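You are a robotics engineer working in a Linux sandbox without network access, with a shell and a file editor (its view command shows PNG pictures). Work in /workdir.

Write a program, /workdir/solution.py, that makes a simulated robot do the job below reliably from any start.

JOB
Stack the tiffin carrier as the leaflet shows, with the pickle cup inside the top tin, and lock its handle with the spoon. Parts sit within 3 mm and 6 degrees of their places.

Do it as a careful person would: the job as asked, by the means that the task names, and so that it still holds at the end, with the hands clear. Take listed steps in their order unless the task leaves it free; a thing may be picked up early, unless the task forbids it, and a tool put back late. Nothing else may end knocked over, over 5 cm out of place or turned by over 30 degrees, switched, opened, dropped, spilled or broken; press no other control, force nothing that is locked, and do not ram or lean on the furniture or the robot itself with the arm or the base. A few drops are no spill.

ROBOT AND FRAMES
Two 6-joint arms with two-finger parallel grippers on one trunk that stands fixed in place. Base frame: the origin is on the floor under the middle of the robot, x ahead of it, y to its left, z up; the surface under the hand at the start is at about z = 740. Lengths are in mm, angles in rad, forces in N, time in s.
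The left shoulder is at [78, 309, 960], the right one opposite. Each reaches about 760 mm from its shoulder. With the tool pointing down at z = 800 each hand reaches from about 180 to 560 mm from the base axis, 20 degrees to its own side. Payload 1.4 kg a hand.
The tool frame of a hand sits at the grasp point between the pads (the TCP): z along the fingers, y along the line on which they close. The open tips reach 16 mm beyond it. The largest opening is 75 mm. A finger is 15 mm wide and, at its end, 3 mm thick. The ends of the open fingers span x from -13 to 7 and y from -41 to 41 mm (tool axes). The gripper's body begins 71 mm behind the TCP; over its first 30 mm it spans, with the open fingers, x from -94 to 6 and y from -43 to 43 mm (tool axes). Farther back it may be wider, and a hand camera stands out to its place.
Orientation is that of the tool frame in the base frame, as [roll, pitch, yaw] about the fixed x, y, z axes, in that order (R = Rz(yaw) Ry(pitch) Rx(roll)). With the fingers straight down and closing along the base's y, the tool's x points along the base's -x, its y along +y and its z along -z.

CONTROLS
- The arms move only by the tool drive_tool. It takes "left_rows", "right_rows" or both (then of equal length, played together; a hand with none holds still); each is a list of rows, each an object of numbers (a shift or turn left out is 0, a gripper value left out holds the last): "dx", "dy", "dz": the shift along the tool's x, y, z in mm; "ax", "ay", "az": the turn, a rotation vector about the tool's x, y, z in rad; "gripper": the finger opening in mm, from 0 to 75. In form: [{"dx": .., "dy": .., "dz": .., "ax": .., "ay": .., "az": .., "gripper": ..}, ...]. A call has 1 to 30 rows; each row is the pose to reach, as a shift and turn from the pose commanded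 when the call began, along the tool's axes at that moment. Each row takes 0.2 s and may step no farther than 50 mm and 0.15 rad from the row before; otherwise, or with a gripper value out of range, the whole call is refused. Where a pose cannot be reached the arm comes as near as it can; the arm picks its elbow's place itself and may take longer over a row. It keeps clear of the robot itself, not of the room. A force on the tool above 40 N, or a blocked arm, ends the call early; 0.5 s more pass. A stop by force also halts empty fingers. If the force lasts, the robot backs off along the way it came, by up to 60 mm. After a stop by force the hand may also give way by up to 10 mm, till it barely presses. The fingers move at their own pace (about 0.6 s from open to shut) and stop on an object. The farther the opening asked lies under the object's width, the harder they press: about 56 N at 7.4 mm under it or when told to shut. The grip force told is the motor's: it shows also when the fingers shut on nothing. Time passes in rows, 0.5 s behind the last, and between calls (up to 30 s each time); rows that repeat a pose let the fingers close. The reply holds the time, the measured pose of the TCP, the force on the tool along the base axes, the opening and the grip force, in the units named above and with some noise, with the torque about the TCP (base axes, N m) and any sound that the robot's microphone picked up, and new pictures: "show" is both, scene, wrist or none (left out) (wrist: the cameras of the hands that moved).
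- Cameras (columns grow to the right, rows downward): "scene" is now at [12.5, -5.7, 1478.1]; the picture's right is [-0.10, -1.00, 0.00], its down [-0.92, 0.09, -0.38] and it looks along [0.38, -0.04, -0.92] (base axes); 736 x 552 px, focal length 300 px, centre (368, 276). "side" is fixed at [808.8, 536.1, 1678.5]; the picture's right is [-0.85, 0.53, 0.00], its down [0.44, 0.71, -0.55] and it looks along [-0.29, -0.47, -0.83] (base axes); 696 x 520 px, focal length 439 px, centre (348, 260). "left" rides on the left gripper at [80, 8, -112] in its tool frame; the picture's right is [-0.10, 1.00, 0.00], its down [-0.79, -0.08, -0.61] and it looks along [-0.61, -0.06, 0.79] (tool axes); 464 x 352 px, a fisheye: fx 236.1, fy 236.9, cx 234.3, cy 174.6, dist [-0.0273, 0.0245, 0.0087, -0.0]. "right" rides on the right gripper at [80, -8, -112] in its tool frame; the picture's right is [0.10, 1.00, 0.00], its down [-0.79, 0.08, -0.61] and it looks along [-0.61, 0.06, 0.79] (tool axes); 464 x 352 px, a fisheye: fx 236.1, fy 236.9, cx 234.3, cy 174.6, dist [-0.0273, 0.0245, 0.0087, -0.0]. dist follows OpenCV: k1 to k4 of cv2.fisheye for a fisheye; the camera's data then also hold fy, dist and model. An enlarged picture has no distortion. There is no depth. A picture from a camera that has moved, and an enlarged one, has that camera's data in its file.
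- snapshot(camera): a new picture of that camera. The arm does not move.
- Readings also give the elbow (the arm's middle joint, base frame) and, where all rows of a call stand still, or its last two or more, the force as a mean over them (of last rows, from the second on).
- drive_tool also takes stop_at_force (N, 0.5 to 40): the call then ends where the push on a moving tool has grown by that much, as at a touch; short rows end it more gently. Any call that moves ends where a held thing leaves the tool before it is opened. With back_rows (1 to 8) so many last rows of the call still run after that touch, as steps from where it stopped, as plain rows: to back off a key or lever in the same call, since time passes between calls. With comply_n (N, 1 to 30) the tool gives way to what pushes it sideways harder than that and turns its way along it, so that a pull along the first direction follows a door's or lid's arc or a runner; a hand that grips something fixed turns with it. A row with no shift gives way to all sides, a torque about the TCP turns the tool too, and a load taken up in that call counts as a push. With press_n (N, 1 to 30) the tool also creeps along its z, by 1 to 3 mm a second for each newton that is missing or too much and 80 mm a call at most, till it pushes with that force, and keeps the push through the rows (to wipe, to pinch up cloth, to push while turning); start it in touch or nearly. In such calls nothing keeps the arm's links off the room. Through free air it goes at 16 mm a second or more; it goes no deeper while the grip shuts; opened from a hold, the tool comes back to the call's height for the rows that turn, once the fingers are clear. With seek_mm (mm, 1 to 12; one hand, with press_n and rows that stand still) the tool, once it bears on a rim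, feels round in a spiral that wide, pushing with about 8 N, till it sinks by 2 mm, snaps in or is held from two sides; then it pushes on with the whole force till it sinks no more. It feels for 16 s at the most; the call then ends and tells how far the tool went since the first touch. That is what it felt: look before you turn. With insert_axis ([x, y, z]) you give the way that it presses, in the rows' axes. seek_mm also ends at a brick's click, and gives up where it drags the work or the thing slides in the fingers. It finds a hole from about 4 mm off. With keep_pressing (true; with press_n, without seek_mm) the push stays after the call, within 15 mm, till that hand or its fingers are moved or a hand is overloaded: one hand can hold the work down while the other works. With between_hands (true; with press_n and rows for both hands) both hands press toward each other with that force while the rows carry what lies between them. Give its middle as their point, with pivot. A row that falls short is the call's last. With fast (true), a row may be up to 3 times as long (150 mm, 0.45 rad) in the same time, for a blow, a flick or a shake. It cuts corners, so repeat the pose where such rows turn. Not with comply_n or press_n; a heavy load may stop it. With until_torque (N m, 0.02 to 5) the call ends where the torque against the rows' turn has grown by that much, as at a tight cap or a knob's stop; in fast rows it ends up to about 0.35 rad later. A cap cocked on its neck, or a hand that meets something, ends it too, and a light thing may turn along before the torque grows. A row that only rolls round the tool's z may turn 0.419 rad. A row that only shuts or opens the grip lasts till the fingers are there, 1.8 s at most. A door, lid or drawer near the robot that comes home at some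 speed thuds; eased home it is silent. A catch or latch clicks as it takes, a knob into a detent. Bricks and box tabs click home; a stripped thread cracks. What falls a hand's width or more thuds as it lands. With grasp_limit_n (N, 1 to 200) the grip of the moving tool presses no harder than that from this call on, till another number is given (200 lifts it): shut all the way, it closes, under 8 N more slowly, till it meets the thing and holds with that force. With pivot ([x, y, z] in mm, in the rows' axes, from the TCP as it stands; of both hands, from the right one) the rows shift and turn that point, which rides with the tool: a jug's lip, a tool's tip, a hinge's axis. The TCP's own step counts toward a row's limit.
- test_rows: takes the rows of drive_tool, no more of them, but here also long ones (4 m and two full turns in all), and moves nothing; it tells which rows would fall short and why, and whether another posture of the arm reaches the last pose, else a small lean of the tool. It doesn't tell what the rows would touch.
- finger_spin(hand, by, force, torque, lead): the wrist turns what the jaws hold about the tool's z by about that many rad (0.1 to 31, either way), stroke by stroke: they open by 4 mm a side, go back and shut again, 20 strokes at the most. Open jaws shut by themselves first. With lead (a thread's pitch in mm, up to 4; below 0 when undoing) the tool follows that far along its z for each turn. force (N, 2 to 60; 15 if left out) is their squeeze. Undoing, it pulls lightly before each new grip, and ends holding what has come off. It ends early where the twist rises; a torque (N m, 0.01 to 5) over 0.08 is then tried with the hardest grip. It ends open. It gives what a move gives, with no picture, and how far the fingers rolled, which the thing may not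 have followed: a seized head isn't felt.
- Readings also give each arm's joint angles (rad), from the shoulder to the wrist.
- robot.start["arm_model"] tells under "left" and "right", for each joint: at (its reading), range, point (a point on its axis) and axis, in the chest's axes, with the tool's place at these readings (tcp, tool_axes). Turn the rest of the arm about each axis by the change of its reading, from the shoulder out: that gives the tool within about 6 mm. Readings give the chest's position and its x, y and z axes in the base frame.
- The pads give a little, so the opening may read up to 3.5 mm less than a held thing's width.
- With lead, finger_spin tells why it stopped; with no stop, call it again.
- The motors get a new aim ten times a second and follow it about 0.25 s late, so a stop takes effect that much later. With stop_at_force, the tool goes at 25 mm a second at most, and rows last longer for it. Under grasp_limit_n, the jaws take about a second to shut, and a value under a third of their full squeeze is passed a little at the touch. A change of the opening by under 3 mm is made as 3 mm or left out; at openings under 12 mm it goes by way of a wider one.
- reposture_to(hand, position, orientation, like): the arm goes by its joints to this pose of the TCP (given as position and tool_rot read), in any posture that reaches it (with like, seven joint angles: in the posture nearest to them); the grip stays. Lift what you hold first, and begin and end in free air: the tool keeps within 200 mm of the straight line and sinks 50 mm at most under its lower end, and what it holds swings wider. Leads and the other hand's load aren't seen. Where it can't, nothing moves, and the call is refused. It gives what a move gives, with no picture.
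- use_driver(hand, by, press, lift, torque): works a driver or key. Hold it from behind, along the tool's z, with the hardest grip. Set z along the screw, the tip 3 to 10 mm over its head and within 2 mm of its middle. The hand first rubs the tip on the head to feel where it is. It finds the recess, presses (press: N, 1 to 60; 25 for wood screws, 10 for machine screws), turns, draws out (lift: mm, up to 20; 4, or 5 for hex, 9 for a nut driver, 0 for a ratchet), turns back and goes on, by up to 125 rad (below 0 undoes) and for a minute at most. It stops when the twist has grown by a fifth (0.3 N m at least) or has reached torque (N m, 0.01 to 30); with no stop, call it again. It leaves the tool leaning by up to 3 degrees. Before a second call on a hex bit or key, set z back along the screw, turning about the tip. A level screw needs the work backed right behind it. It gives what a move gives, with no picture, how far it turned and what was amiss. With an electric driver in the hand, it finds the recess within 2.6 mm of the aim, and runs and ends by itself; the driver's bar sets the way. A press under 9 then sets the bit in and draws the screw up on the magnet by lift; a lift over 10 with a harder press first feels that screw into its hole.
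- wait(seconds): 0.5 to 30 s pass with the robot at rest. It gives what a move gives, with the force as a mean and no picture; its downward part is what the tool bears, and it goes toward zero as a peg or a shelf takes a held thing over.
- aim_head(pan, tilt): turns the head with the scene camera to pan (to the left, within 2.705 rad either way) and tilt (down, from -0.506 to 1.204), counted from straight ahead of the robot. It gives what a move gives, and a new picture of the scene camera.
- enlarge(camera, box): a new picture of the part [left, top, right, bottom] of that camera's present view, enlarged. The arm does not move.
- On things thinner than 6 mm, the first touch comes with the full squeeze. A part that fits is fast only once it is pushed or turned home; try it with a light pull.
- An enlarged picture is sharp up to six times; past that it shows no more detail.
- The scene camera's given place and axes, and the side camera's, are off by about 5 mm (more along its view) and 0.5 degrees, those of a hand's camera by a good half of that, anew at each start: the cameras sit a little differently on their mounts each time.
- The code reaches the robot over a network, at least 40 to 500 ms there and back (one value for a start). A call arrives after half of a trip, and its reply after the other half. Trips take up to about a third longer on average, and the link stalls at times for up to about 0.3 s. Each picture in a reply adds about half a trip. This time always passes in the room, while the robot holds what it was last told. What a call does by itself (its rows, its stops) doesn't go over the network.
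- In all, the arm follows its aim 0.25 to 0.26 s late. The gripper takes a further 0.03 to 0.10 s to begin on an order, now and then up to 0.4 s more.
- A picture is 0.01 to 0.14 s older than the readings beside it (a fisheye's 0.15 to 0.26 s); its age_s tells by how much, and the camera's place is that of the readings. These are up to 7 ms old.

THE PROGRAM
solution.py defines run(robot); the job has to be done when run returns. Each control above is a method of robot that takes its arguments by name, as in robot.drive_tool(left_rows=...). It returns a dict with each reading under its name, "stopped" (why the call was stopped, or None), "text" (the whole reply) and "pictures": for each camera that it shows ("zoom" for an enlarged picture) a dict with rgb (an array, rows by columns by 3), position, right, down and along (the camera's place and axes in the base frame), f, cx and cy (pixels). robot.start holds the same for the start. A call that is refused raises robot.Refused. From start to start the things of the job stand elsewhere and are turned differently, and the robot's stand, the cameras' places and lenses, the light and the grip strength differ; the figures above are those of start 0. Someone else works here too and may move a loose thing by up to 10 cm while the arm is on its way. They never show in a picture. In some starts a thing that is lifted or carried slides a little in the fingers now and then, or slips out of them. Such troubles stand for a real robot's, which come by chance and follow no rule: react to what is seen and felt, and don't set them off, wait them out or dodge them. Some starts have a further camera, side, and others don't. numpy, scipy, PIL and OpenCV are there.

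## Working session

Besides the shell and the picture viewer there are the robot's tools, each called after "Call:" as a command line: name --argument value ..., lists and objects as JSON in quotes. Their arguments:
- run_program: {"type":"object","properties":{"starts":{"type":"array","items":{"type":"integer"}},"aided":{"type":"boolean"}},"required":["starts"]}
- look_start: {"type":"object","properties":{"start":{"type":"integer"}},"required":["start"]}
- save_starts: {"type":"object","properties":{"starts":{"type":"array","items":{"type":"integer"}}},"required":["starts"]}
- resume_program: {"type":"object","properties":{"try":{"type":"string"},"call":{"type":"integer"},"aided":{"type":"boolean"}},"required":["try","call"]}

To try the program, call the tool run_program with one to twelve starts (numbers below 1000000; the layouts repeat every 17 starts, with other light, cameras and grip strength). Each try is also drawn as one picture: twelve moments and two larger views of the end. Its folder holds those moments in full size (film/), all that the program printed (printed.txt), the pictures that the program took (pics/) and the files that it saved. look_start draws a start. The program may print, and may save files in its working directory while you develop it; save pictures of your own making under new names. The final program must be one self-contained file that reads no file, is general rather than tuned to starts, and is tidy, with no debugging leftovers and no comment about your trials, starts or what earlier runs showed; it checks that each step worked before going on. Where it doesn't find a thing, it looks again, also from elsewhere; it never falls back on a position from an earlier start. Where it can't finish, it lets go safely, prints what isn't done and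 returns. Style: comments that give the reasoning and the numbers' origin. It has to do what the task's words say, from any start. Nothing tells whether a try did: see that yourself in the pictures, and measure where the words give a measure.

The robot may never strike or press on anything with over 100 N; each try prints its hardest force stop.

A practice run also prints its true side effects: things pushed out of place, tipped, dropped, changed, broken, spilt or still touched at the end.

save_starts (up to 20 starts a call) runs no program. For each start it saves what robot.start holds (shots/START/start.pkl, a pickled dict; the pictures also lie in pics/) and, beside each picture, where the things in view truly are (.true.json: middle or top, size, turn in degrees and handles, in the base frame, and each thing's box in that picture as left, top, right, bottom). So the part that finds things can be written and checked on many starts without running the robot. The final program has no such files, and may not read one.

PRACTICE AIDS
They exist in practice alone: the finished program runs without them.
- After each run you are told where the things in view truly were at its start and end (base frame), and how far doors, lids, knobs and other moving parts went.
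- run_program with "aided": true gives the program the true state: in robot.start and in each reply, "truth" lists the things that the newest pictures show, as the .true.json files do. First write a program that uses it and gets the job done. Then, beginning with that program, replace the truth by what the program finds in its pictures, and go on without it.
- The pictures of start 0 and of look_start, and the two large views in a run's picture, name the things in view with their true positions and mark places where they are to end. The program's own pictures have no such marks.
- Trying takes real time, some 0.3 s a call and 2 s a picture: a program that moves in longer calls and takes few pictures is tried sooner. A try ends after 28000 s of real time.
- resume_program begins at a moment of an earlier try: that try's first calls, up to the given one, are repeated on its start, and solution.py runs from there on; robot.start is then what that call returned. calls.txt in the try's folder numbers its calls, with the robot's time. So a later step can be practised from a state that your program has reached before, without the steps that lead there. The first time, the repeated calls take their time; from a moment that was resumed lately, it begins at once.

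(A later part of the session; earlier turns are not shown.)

View /workdir/runs/057_start227/film.png

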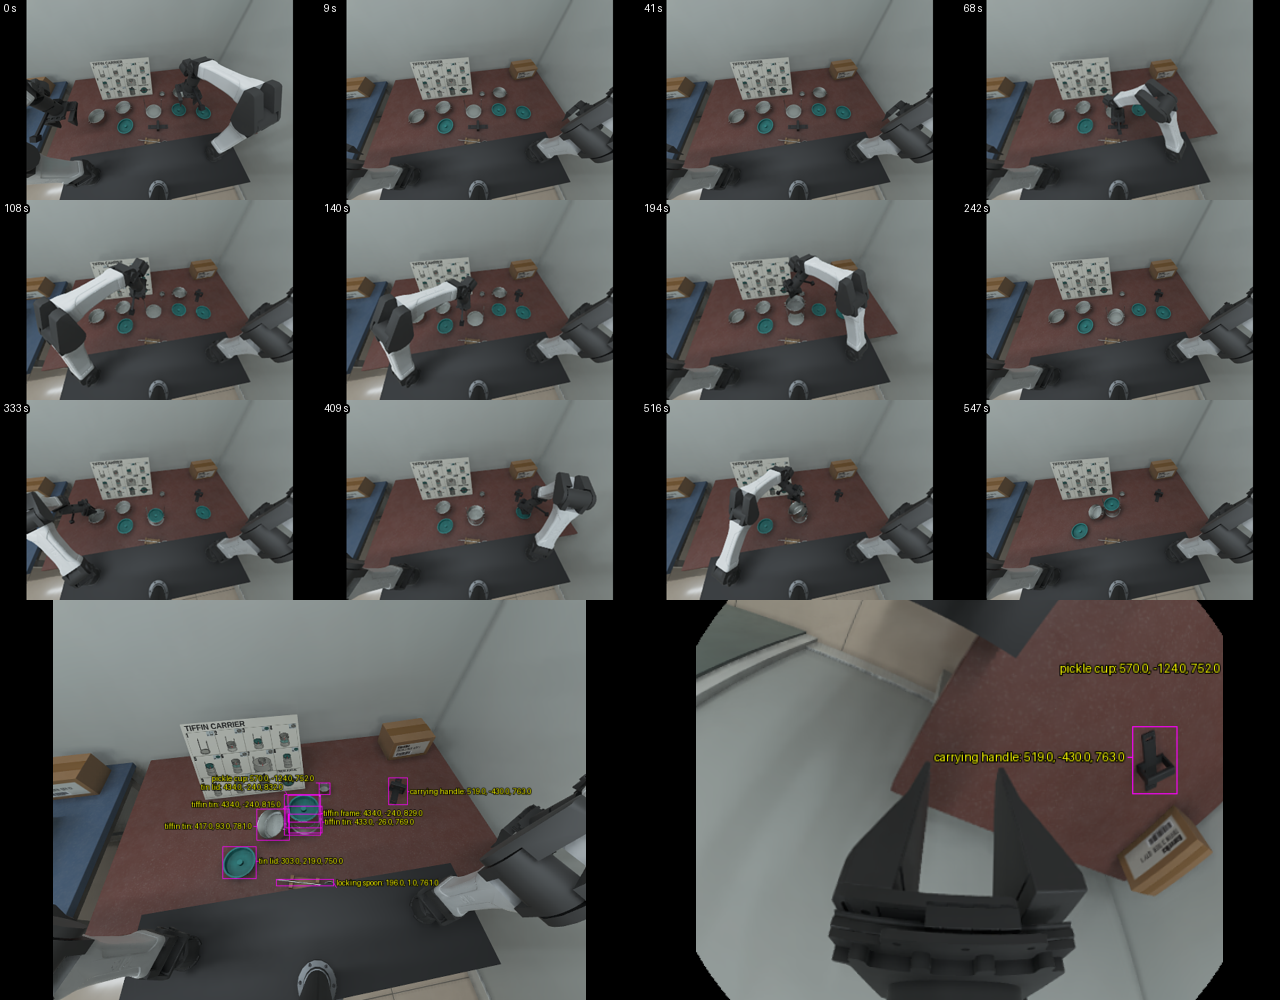

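```bash
cd /workdir; wc -l src/*.py; cat src/40_arm.py
```

```text
   194 src/10_geom.py
   607 src/20_vision.py
   371 src/30_plan.py
   246 src/40_arm.py
   343 src/50_bench.py
   702 src/60_job.py
  2463 total


# ------------------------------------------------------------------- robot


class Setback(Exception):
    """A step didn't go as planned; the job looks again and tries anew."""


class Load:
    """A part in a hand: its kind, its grasp, its pose in tool axes, and how to get rid of it."""

    def __init__(self, kind, grasp, origin, reading):
        self.kind, self.grasp = kind, grasp
        self.in_hand = inv(grasp.tool)
        self.origin = origin  # where it was taken; None once it had better stay where it is
        self.origin_reading = reading


class Arm:
    """One arm: turns poses into rows, and lands where it should in spite of joint friction.

    A pose has three forms: the aim that is commanded, the reading of the motors, and where
    the tool truly is by the last picture.
    """

    # Friction makes each joint trail its aim by about this dead band, and move in small
    # jumps. Aims that swing through the band and die away centre the joints, to about 0.5 mm
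    # at the tool. The elbow swings against the shoulder, so the tool itself barely stirs.
    DEAD_BAND = np.array([3.5, 9, 7, 4, 4, 4]) / 1000
    SWINGS = np.outer([2.6, -2.2, 1.85, -1.55, 1.3, -1.1, 0.9, -0.75, 0],
                      DEAD_BAND * [1, 1, -1, 1, 1, 1])
    STIFFNESS = np.array([80, 80, 80, 10, 10, 10]) * 1000.0  # N mm per rad, from force and give

    def __init__(self, rig, hand):
        self.rig, self.hand, self.load = rig, hand, None
        self.aim, self.aim_is_sure = self.reading, True
        self.sag = np.zeros(6)  # aim less reading, by joint, with the friction centred
        self.shift, self.skew = np.zeros(3), np.zeros(3)  # true pose less reading
        self.mount = inv(self.reading) @ camera_place(rig.lenses[hand])
        self.way_out = None  # the reading to back out to, while the tool can't simply be lifted

    @property
    def reading(self):
        reply = self.rig.reply
        return pose(reply[self.hand + "_position"],
                    Rotation.from_euler("xyz", reply[self.hand + "_tool_rot"]).as_matrix())

    @property
    def tool(self):
        return pose(self.reading[:3, 3] + self.shift, rot(self.skew) @ self.reading[:3, :3])

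    @property
    def opening(self):
        return self.rig.reply[self.hand + "_opening"]

    @property
    def holds(self):
        return bool(self.load) and self.opening > self.load.grasp.width / 2

    @property
    def force(self):
        return np.array(self.rig.reply[self.hand + "_wrist_force"])

    def seen_at(self, tool):
        """Takes this as the true pose, if the readings can be that far off; tells if so."""
        shift, skew = offset(self.reading, tool)
        credible = norm(shift[:2]) < 45 and abs(shift[2]) < 33 and norm(skew) < 14 * DEG
        if credible:
            self.shift, self.skew = shift, skew
        return credible

    def reading_for(self, tool, share=1.0):
        return pose(tool[:3, 3] - share * self.shift, rot(-share * self.skew) @ tool[:3, :3])

    def bodies(self, fingers_only=False):
        bodies = [apply(self.tool, body) for body in gripper_bodies(self.opening, fingers_only)]
        return bodies if fingers_only else bodies + link_bodies(self.hand, self.reading)

    def rows_for(self, aims):
        return [dict(zip(("dx", "dy", "dz", "ax", "ay", "az"),
                         np.r_[step[:3, 3], rotvec(step[:3, :3])].tolist()))
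                for step in inv(self.aim) @ aims]

    def past_plate(self, aims):
        """The aims, moved farther off the robot's plate if its own check wouldn't pass them."""
        choices = [aims] + [off_plate(aims, self.opening, margin) for margin in (4.5, 6, 8, 12)]
        for choice in [] if np.allclose(aims, choices[-1]) else choices:
            reply = self.rig.robot.test_rows(**{self.hand + "_rows": self.rows_for(choice)})
            if "would meet" not in reply["text"]:
                return choice
        return aims

    def play(self, aims, opening=None, **options):
        """Runs through aims, a row each; returns why it ended early, or None."""
        for first in range(0, len(aims), 30):
            batch = self.past_plate(np.array(aims[first:first + 30]))
            rows = self.rows_for(batch)
            if opening is not None:
                rows[0]["gripper"] = float(opening)
            reply = self.rig.robot.drive_tool(**{self.hand + "_rows": rows}, **options)
            start, self.aim, self.rig.reply = self.aim, batch[-1], reply
            if reply["stopped"] or "out of reach" in reply["text"]:
                self.aim, self.aim_is_sure = self.reading, False
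                # A stop resets the aim; where the robot shuns itself, it stays where it got to.
                short = re.search(r"row (\d+): the arm would meet.*?short by ([\d.]+)",
                                  reply["text"])
                if short and not reply["stopped"]:
                    before, row = [start, *batch][int(short[1]) - 1:][:2]
                    length = max(norm(offset(before, row)[0]), float(short[2]), 0.1)
                    self.aim = between(row, before, float(short[2]) / length)
                return reply["stopped"] or "out of reach"
        return None

    def aims_at(self, joints):
        return off_plate(tools_at(self.hand, np.clip(joints + self.sag, JOINT_LOW, JOINT_HIGH)),
                         self.opening)

    def follow(self, readings, stride, **options):
        """Moves so that the readings follow a chain; returns why it ended early, or None."""
        joints = joints_for(self.hand, np.array([self.reading, *readings]))
        # Each joint is led by its dead band, or the tool would swerve as they set off in turn.
        rates = np.diff(joints, axis=0) * len(readings)
        aims = self.aims_at(joints[1:] + 0.9 * self.DEAD_BAND * np.clip(rates / 0.004, -1, 1))
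        rows = paced(np.array([self.aim, *aims]), stride)
        return self.play(rows + rows[-1:], **options)  # the last row lets it arrive

    def insist(self, stopped):
        if stopped:
            raise Setback(f"the {self.hand} arm was stopped: {stopped}")

    def glide(self, tool, stride=10, slack=np.inf, loose=Z):
        """A straight move of the true tool, then settling till it reads within slack."""
        goal = self.reading_for(tool)
        if apart(self.reading, goal) > 3 or slack == np.inf:
            self.insist(self.follow(straight(self.reading, goal), stride))
        joints = joints_for(self.hand, goal)
        for _ in range(3):
            if apart(self.reading, goal, loose) < slack:
                break
            self.insist(self.play(self.aims_at(joints + self.SWINGS)))
            # The limit keeps the aim from creeping on and on where the tool bears on something.
            aimed, reached = joints_for(self.hand, np.array([self.aim, self.reading])) - joints
            self.sag = np.clip(aimed - 0.5 * reached, -0.022, 0.022)

    def press_down(self, force):
        """Bears down with this force, and lets up again.

        Each joint's aim is set ahead by as much as the force bends it, so nothing pushes sideways.
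        """
        joints = joints_for(self.hand, self.reading)
        heights = tools_at(self.hand, joints + 1e-4 * np.eye(7, 6))[:, 2, 3]
        give = (heights[6] - heights[:6]) / 1e-4 / self.STIFFNESS
        eased, asked = self.aim, 0.0

        def ramp(to):
            levels = np.linspace(asked, to, int(abs(to - asked) / 2.5) + 2)[1:]
            return tools_at(self.hand,
                            joints_for(self.hand, eased) + np.outer([*levels, to, to, to], give))

        for _ in range(4):
            missing = force - self.force[2]
            if missing < 1.5 or asked > 1.3 * force or self.play(ramp(asked + 0.8 * missing)):
                break
            asked += 0.8 * missing
        self.insist(self.play(paced(np.array([self.aim, eased]), 6) + [eased] * 2))

    def back_out(self):
        way_out, self.way_out = self.way_out, None
        if way_out is not None:
            self.insist(self.follow(straight(self.reading, way_out), 10))

    def rise_to(self, height):
        """Goes straight up. After a stop the aim is uncertain, so it is set anew in free air."""
        self.glide(shifted(self.tool, Z * max(height - self.tool[2, 3], 0)))
        if not self.aim_is_sure:
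            aim, reply = self.aims_at(joints_for(self.hand, self.reading))[0], self.rig.reply
            self.rig.reply = self.rig.robot.reposture_to(
                hand=self.hand, position=aim[:3, 3].tolist(),
                orientation=Rotation.from_matrix(aim[:3, :3]).as_euler("xyz").tolist(),
                like=reply[self.hand + "_joint angles"])
            self.aim, self.aim_is_sure = aim, True

    def travel(self, tool, solids, opening=None):
        """A long move round the obstacles. The error seen at its start fades on the way."""
        if opening and abs(opening - self.opening) > 3:
            self.grip(opening)  # the robot keeps clear of itself by the opening it sets out with
        width, load = self.opening, self.load
        balls = laden_balls(width, load.kind, load.in_hand) if load else gripper_balls(width)
        chain = route(self.hand, self.tool, tool, balls, solids)
        if chain is None:
            raise Setback(f"no free way for the {self.hand} arm")
        along = effort(chain)
        shares = np.clip(1 - along / max(along[-1], 400), 0, 1)
        readings = [self.reading_for(*pair) for pair in zip(chain, shares)]
        self.shift, self.skew = self.shift * shares[-1], self.skew * shares[-1]
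        self.sag *= 0.5  # much of it belongs to the posture that is left behind
        self.insist(self.follow(readings, 25 if load else 40))

    def grip(self, opening, **options):
        self.play([self.aim] * 3, opening, **options)

    def measure_mount(self):
        """Finds where the hand's camera sits, by the open fingertips; tells if it did."""
        view = self.rig.enlarged(self.hand, apply(self.tool, corners((0, 0, -10), (5, 55, 26))), 6)
        fit = locate("fingers", self.tool, view, 14, spreads(10, 10, 0.2, 0.2), turn=0)
        if fit.share > 0.6:
            self.mount = inv(fit.place) @ view.place
        return fit.share > 0.9


class Rig:
    """The robot: its arms, its last readings, and enlarged views from its cameras."""

    def __init__(self, robot):
        self.robot, self.reply = robot, robot.start
        self.lenses = {name: robot.snapshot(camera=name)["pictures"][name]
                       for name in ("scene", *ARM_FOOT)}
        self.gains = {name: white_balance(lens) for name, lens in self.lenses.items()}
        self.arms = {hand: Arm(self, hand) for hand in ARM_FOOT}
        self.head = camera_place(self.lenses["scene"])

    def overview(self):
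        reply = self.robot.snapshot(camera="scene")
        return View(reply["pictures"]["scene"], self.head, self.gains["scene"])

    def camera(self, name):
        return self.head if name == "scene" else self.arms[name].tool @ self.arms[name].mount

    def enlarged(self, name, points, margin):
        """A view that holds the points with margin mm round them."""
        lens = self.lenses[name]
        local = apply(inv(self.camera(name)), points)
        local = (local[:, None] + margin * np.array([X, -X, Y, -Y])).reshape(-1, 3)
        if name == "scene":
            offsets = local[:, :2] / local[:, 2:]
        else:  # the fisheye's radius grows with the angle, to within a percent
            offsets = unit(local[:, :2]) * np.arctan2(norm(local[:, :2]), local[:, 2])[:, None]
        pixels = offsets * lens["f"] + [lens["cx"], lens["cy"]]
        size = np.array(lens["rgb"].shape[1::-1])
        # Undone, the fisheye's outermost columns would swamp the rest of the picture.
        border = np.array([0 if name == "scene" else 30, 0])
        low = np.clip(pixels.min(axis=0), border, size - border - 40)
        high = np.clip(pixels.max(axis=0), low + 40, size - border)
        reply = self.robot.enlarge(camera=name, box=np.r_[low, high].tolist())
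        return View(reply["pictures"]["zoom"], self.camera(name), self.gains[name])
```

```bash
cd /workdir; cat src/30_plan.py
```

```text
# ---------------------------------------------------------------- planning
# The gripper's shape, in tool axes, is from the task's figures and from side views: a
# finger is a triangle with a 12 mm tip at z = 16, upright on its +x side and slanting on
# the other, and it thickens from 3 mm at the tip to 26 mm at its root.


def finger_section(z):
    """A finger's least x and its thickness at this z."""
    return (np.interp(z, (-64, -50, -31, 16), (-94, -90, -50, -7)),
            np.interp(z, (-55, -12, 16), (26, 8, 3)))


def corners(middle, half):
    return np.add(middle, np.multiply(half, list(itertools.product((-1, 1), repeat=3))))


def drum(radius, low, high, middle=(0, 0, 0)):
    return np.vstack([ring(radius, z, 0, count=20)[:, :3] for z in (low, high)]) + middle


def gripper_balls(opening):
    """Spheres (x, y, z, radius) that fill the gripper and its camera."""
    balls = []
    for z in (13, 6, -2, -11, -21, -32, -44, -56):
        back, thickness = finger_section(z)
        radius = max(thickness / 2, 3)
        for x in np.linspace(back + radius, 5 - radius, int((5 - back) / (1.2 * radius + 5)) + 1):
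            balls += [(x, s * (opening + thickness) / 2, z, radius) for s in (-1, 1)]
    balls += [(x, y, -79, 14) for x in np.linspace(-83, -5, 6) for y in (-30, -10, 10, 30)]
    balls += [(-44, 0, z, 32) for z in (-110, -135, -166)]
    balls += [(x, 0, -124, 11) for x in range(-5, 75, 14)] + [(89, 0, -124, 25)]
    return np.array(balls, float)


def gripper_bodies(opening, fingers_only=False):
    """Convex bodies, 2 mm oversize, that cover the gripper in a picture."""
    bodies = []
    for s, levels in itertools.product((-1, 1), ((18, -12), (-12, -31), (-31, -50, -66))):
        bodies.append(np.array([(x, s * (opening / 2 + y), z) for z in levels
                                for x in (finger_section(z)[0] - 2, 7)
                                for y in (-1, finger_section(z)[1] + 2)]))
    bodies.append(corners((-44, 0, -79), (52, 46, 15)))
    if not fingers_only:
        bodies += [drum(33, -200, -90, (-44, 0, 0)), corners((30, 0, -124), (50, 13, 8)),
                   corners((89, 0, -124), (20, 24, 20))]
    return bodies


def link_bodies(hand, tool):
    """Convex bodies that cover the wrist and the forearm in a picture."""
    ball = LINK_RADIUS * unit(np.array(list(itertools.product((-1, 0, 1), repeat=3))))
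    motor, wrist, _, end, *_, elbow = link_points(hand, tool[None])[0]
    return [ball + motor] + [np.vstack([ball + end, ball + other]) for other in (wrist, elbow)]


def part_body(kind):
    """Points whose hull holds the part."""
    if kind == "handle":
        return np.vstack([corners((0, 0, 2.5), (71, 14, 2.5)), corners((0, 0, 23), (9, 32, 23))])
    if kind == "spoon":
        return np.vstack([corners((0, 0, 0), (100, 2.5, 2.5)), corners((BOWL, 0, -2), (15, 14, 3))])
    body = drum(RADIUS[kind], 0, HEIGHT[kind])
    if kind == "tin":
        return np.vstack([body, corners((0, 0, 36), (64, 11, 7))])
    if kind == "frame":
        return np.vstack([body, corners((0, 0, POST_TOP), (60, 7, 0))])
    return body


def part_balls(kind):
    if kind == "spoon":
        rim = drum(1, 0, 0)[:20:2] * [17, 10, 0] + BOWL * X
        return np.array([(x, 0, 0, 4) for x in np.linspace(-96, 50, 10)] + [(*p, 5) for p in rim])
    if kind == "handle":
        return np.array([(x, y, 5, 6) for x in np.linspace(-66, 66, 9) for y in (-9, 9)]
                        + [(0, y, z, 10) for y in (-24, 24) for z in (10, 36)])
    points = [drum(RADIUS[kind] - 6, 7, max(HEIGHT[kind] - 7, 7)), [(0, 0, 7)]]
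    if kind == "tin":
        points.append(corners((0, 0, 36), (58, 5, 0))[::2])
    if kind == "frame":
        points.append([(x, 0, z) for x in (-POST_X, POST_X) for z in range(30, 180, 20)])
    return np.pad(np.vstack(points), ((0, 0), (0, 1)), constant_values=7.0)


def moved_balls(place, balls):
    return np.column_stack([apply(place, balls[:, :3]), balls[:, 3]])


def laden_balls(opening, kind, in_hand):
    return np.vstack([gripper_balls(opening), moved_balls(in_hand, part_balls(kind))])


class Solid:
    """An obstacle: a box, or with a bore an upright tube (bore 0: a cylinder)."""

    def __init__(self, place, middle, half, bore=None):
        self.place, self.half, self.bore = place @ pose(middle), np.array(half, float), bore

    def distance(self, points):
        local = np.abs((points - self.place[:3, 3]) @ self.place[:3, :3])
        if self.bore is None:
            beyond = local - self.half
        else:
            radius = np.hypot(local[..., 0], local[..., 1])
            wall = np.maximum(radius - self.half[0], self.bore - radius)
            beyond = np.stack([wall, local[..., 2] - self.half[2]], axis=-1)
        return norm(np.maximum(beyond, 0)) + np.minimum(beyond.max(axis=-1), 0)


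def block(x0, x1, y0, y1, z0, z1):
    low, high = np.array([x0, y0, z0]), np.array([x1, y1, z1])
    return Solid(np.eye(4), (low + high) / 2, (high - low) / 2)


def part_solids(kind, place):
    if kind == "handle":
        return [Solid(place, (0, 0, 2.5), (71, 14, 2.5)), Solid(place, (0, 0, 23), (9, 32, 23))]
    if kind == "spoon":
        return [Solid(place, (0, 0, -8), (100, 20, 14))]  # with the rest under it
    radius, half = RADIUS[kind], HEIGHT[kind] / 2
    solids = [Solid(place, Z * half, (radius, radius, half), 53 if kind == "tin" else 0)]
    for s in (-1, 1):
        if kind == "tin":
            solids.append(Solid(place, (59 * s, 0, 36), (5, 11, 7)))
        if kind == "frame":
            solids.append(Solid(place, (POST_X * s, 0, POST_TOP / 2), (1.5, 7, POST_TOP / 2)))
    return solids


def plate_moved(ahead):
    """The robot's mounting plate, which overhangs the table's near edge."""
    return block(-80, PLATE_FRONT + ahead, -440, 440, 785, 860)


# The plate, the head column and the arms' feet, from the cameras' pictures.
PLATE_FRONT = 162
ROBOT = [plate_moved(0), Solid(np.eye(4), (0, 0, 1200), (50, 50, 400), 0)]
ROBOT += [Solid(np.eye(4), foot, (50, 50, 120), 0) for foot in ARM_FOOT.values()]


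def least_gaps(points, radii, solids):
    """For each set of balls, the least gap to the obstacles, up to 60 mm."""
    gaps, middles = np.full(len(points), 60.0), points.mean(axis=1)
    extent = (norm(points - middles[:, None]) + radii).max()
    for solid in solids:
        near = solid.distance(middles) < extent + 60
        if near.any():
            gaps[near] = np.minimum(gaps[near], (solid.distance(points[near]) - radii).min(axis=1))
    return gaps


def off_plate(readings, opening, margin=3):
    """The poses, moved just so far off the robot's plate that they leave this margin."""
    balls = gripper_balls(opening)
    radii = np.minimum(balls[:, 3], 13)  # no oversize here
    for _ in range(3):  # freeing one ball may bring another nearer
        points = apply(readings, balls[:, :3])
        gaps = np.array([least_gaps(points + step, radii, ROBOT[:1]) for step in (0 * X, X, Y, Z)])
        readings = shifted(readings, (np.maximum(margin - gaps[0], 0) * (gaps[1:] - gaps[0])).T)
    return readings


def clearance(hand, tools, balls, solids):
    """At each tool pose, the least gap that the arm and the balls on its tool leave."""
    points, radii = apply(tools, balls[:, :3]), balls[:, 3]
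    # Fingertips and held parts may come right down to the table; larger balls may not.
    over_table = (points[..., 2] - radii - TABLE + np.where(radii < 13, 25, 0)).min(axis=1)
    return np.minimum.reduce([over_table, least_gaps(points, radii, solids),
                              least_gaps(link_points(hand, tools), LINK_RADIUS, solids)])


class Grasp:
    """A way to hold a part. Grasps of one family differ only by the part's symmetry."""

    def __init__(self, kind, family, point, depth, yaw, lean, cost, roll=0.0, span=None):
        """The fingers' lowest corner lies depth under the point, their overlap centred on it."""
        self.family, self.lean, self.cost = (family, lean), lean, cost
        self.width, self.opening = span or SPANS[kind]
        axes = tool_axes(yaw, lean, roll)
        down, ahead = rot(Y * lean) @ Z, rot(Y * lean) @ X
        outline = np.array([(5, 0, -64), (5, 0, 16), (-7, 0, 16), (-50, 0, -31)], float)
        rise = (outline[1] - outline) @ down
        middle = (np.interp(depth, rise[1::-1], outline[1::-1] @ ahead)
                  + np.interp(depth, rise[1:], outline[1:] @ ahead)) / 2
        self.pad = middle * ahead + (outline[1] @ down - depth) * down
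        self.tool = pose(point - axes @ self.pad, axes)  # in the part's axes
        # The way in has two stops: just over the part, and before that one drawn back along
        # the fingers, from where the hand's camera sees the part beyond the fingertips.
        top = POST_TOP if kind == "frame" else HEIGHT[kind]
        back = -Z / np.cos(lean)
        over = (back if kind == "frame" else -down) * (top - point[2] + depth + 8)
        self.way_in = np.array([pose(over + 32 * back), pose(over), np.eye(4)])


# The opening that the fingers read on each part, and the opening with which they come to it.
SPANS = {"tin": (3.2, 22), "frame": (2.7, 24), "lid": (18.4, 36), "cup": (44.5, 58),
         "handle": (17.5, 38), "spoon": (4.5, 15)}
SHANK_HOLD = 18.0  # as near the spoon's bowl as its rest's block at x = 31 allows


def grasps_of(kind):
    """Ways to hold a part, each with a cost; a strong lean is for reach only."""
    def leans(*degrees, best=15):
        return [(d * DEG, ((d - best) / 22) ** 2) for d in degrees]

    grasps, half_turns = [], (0, np.pi)
    if kind == "tin":  # by the wall, clear of the lugs
        for angle, flip, way, (lean, cost) in itertools.product(
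                np.arange(50, 131, 10) * DEG, half_turns, (-1, 1), leans(*range(0, 61, 10))):
            # At the strongest lean, only a shallow hold keeps the hand's camera off the table.
            z, depth, cost = (41, 15, cost) if lean < 55 * DEG else (44, 9, cost + 8)
            grasps.append(Grasp(kind, (angle, way), rot(Z * (angle + flip)) @ (54, 0, z), depth,
                                angle + flip + way * np.pi / 2, lean, cost))
    elif kind == "frame":  # by a post's faces or its edges, under the window
        for flip, (lean, cost) in itertools.product(half_turns, leans(0, 10, 20, 30, 40, 50)):
            post = rot(Z * flip) @ (POST_X, 0, 150)
            for yaw in (-90, 90):
                grasps.append(Grasp(kind, yaw, post, 16, flip + yaw * DEG, lean, cost))
            for yaw in (0, 180):
                grasps.append(Grasp(kind, yaw, post, 16, flip + yaw * DEG, lean, cost + 2,
                                    span=(13.5, 36)))
    elif kind in ROUND:  # the lid by its knob, the cup across
        z, depth = (10.5, 5.5) if kind == "lid" else (19, 8)
        for yaw, (lean, cost) in itertools.product(
                np.arange(0, 360, 10) * DEG, leans(10, 20, 30, 38, 46)):
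            grasps.append(Grasp(kind, None, Z * z, depth, yaw, lean, cost))
    elif kind == "bowl":
        # The spoon by its bowl's rim, where it can pivot up and down. The fingers have to meet
        # it squarely: 20 degrees askew, it rolls out from between them. Upright, they hide it.
        for roll, (lean, cost) in itertools.product((-5, 0, 5), leans(0, 10, 20, 30, best=30)):
            grasps.append(Grasp("spoon", roll, X * BOWL, 13, np.pi, lean,
                                cost + abs(roll) / 3, roll * DEG, span=(26.5, 42)))
    elif kind == "handle":  # by the top of the arch, across it or from end to end
        for flip, (lean, cost) in itertools.product(half_turns, leans(0, 10, 20, 30, 40, best=5)):
            grasps += [Grasp(kind, "across", Z * 41, 9, flip + np.pi / 2, lean, cost),
                       Grasp(kind, "along", Z * 39, 8, flip, lean, cost + 3, span=(63, 75))]
    else:
        # The spoon by its shank; rolled where the robot's plate is in the way. It may be let go
        # 7.5 degrees off the flat on which it lay, and still settles on that; so much a family
        # spans. The wrist can't roll at the stack as far as the last family does, which leaves
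        # the spoon on its next flat.
        families = [(roll, roll - 7.5) for roll in np.arange(-30, 8, 7.5)] + [(-15, -45, -52.5)]
        for rolls, (lean, cost) in itertools.product(families, leans(0, 10, 20, 30, best=22)):
            for roll in rolls:
                # So much nearer to the block does the lower finger come, if it leans as well.
                overhang = 9 * np.tan(lean) * abs(np.sin(roll * DEG + roll_of(ON_REST)))
                grasps.append(Grasp(kind, rolls, X * (SHANK_HOLD - overhang), 4.5, np.pi, lean,
                                    cost + ((roll + 8) / 25) ** 2, -roll * DEG))
    return grasps


GRASPS = {kind: grasps_of(kind) for kind in [*HEIGHT, "bowl"]}
LEAST_ROOM, LEAST_GAP = 0.14, 5.0  # rad to a joint's end, mm to an obstacle


def strain(hand, sweeps, balls, solids):
    """Cost of each of many short moves (moves, poses, 4, 4); infinite where one can't be made.

    The tool is up to 6 degrees from where it reads, so joints need room left to correct that.
    """
    room = joint_room(hand, sweeps).min(axis=1)
    cost = np.full(len(sweeps), np.inf)
    able = room > LEAST_ROOM
    if able.any():
        gap = clearance(hand, sweeps[able].reshape(-1, 4, 4), balls, solids)
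        gap = gap.reshape(able.sum(), -1).min(axis=1)
        bend = joints_for(hand, sweeps[able])[..., 2].min(axis=1)
        spare = (UPPER_ARM + FOREARM) * (1 - np.cos(bend / 2))  # reach left, in mm
        cost[able] = np.where((gap > LEAST_GAP) & (spare > 6),
                              3 * np.exp((LEAST_ROOM - room[able]) / 0.09)
                              + 4 * np.exp((LEAST_GAP - np.maximum(gap, 0)) / 6)
                              + 4 * np.exp((18 - spare) / 12) + np.maximum(18 - spare, 0), np.inf)
    return cost


def own_cost(_, grasp):
    return grasp.cost


def best_by_family(hand, kind, place, solids, entry=None, further_cost=lambda *_: 0):
    """For each family, (cost, grasp) of its best grasp on a part at this place.

    entry lists the shifts from the place through which the held part has to come to it.
    """
    best = {}
    for opening in {grasp.opening for grasp in GRASPS[kind]}:
        grasps = [grasp for grasp in GRASPS[kind] if grasp.opening == opening]
        sweeps = place @ np.array([grasp.tool @ grasp.way_in for grasp in grasps])
        if entry is not None:
            ends = np.vstack([entry, 0 * Z])
            sweeps = np.stack([shifted(sweeps[:, -1], shift)
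                               for shift in [*ends, *(ends[1:] + ends[:-1]) / 2]], axis=1)
        costs = strain(hand, sweeps, gripper_balls(opening), solids)
        # Rolled fingers would bear on the table beside a spoon that lies there.
        tips = apply(sweeps[:, -1], corners((5, 0, 16), (0, opening / 2 + 2, 0)))[..., 2]
        for grasp, cost in zip(grasps, costs + 2 * np.maximum(TABLE - tips.min(axis=1), 0) ** 2):
            lowest = best.get(grasp.family, (np.inf,))[0]
            if cost < lowest and (cost := cost + further_cost(hand, grasp)) < lowest:
                best[grasp.family] = cost, grasp
    return best


def swung(hand, a, b, count):
    """Poses from a to b that swing round the arm's foot, which keeps them in its reach."""
    ends = []
    for tool in (a, b):
        wrist = apply(tool, WRIST_IN_TOOL[None])[0] - ARM_FOOT[hand]
        swing = np.arctan2(wrist[1], wrist[0])
        angles = Rotation.from_matrix(rot(-Z * swing) @ tool[:3, :3] @ FINGERS_DOWN).as_euler("ZXY")
        ends.append([swing, norm(wrist[:2]), wrist[2], *angles])
    swing, out, up, yaw, roll, pitch = np.linspace(*ends, count).T
    axes = Rotation.from_euler("ZXY", np.c_[yaw + swing, roll, pitch]).as_matrix() @ FINGERS_DOWN
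    tools = np.tile(np.eye(4), (count, 1, 1))
    tools[:, :3, :3] = axes
    tools[:, :3, 3] = (ARM_FOOT[hand] + np.c_[out * np.cos(swing), out * np.sin(swing), up]
                       - axes @ WRIST_IN_TOOL)
    return tools


def effort(tools):
    """Running length of a chain of poses, a radian counting as 300 mm."""
    turns = rotvec(tools[1:, :3, :3] @ np.swapaxes(tools[:-1, :3, :3], 1, 2))
    steps = np.maximum(norm(np.diff(tools[:, :3, 3], axis=0)), 300 * norm(turns))
    return np.r_[0, np.cumsum(steps)]


def paced(chain, stride):
    """Poses along a chain, stride mm apart at most, starting and ending gently."""
    along = effort(chain)
    count = int(np.ceil(along[-1] / stride))
    steps = np.ones(1) if count < 2 else np.r_[0.4, np.ones(count - 1), 0.55, 0.25]
    rows = []
    for length in np.cumsum(steps) / steps.sum() * along[-1]:
        index = np.interp(length, along, np.arange(len(chain)))
        low = min(int(index), len(chain) - 2)
        rows.append(between(chain[low], chain[low + 1], index - low))
    return rows


def route(hand, start, goal, balls, solids):
    """A chain of poses from start to goal, raised and drawn in where it must be, or None."""
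    def leg(a, b):
        return swung(hand, a, b, int(effort(swung(hand, a, b, 5))[-1] / 12) + 2)

    def detours(end):
        inward = unit((ARM_FOOT[hand] - end[:3, 3]) * [1, 1, 0])
        rises = {0} | {z - end[2, 3] for z in (860, 915, 950, 980, 1010) if z > end[2, 3]}
        sidesteps = [inward * back for back in (0, 60, 130, 220, -60)]
        sidesteps += [X * 80 + Y * 140 * np.sign(ARM_FOOT[hand][1])]  # round the back of a post
        ways = [leg(end, shifted(end, Z * up + step)) for up in sorted(rises) for step in sidesteps]
        for way in ways:
            gaps = clearance(hand, way, balls, solids)
            if joint_room(hand, way).min() > room and gaps.min() > min(gaps[0], 20) - 4:
                yield way, gaps[3:].min(initial=60) + 10  # near its ends, less has to do

    room = min(joint_room(hand, np.array([start, goal])).min() - 0.02, 0.05)
    pairs = sorted(itertools.product(detours(start), detours(goal)), key=lambda pair: norm(np.diff(
        np.array([start, *(way[-1] for way, _ in pair), goal])[:, :3, 3], axis=0)).sum())
    best, best_gap = None, 8.0
    for (leaving, first_gap), (arriving, last_gap) in pairs:
        if min(first_gap, last_gap) <= best_gap:
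            continue
        middle = leg(leaving[-1], arriving[-1])
        if joint_room(hand, middle).min() > room:
            gap = min(first_gap, clearance(hand, middle, balls, solids).min(), last_gap)
            if gap > best_gap:
                best, best_gap = np.concatenate([leaving, middle, arriving[::-1]]), gap + 1
            if gap > 26:  # covers the arm's sag and the cameras' error together
                break
    return best
```

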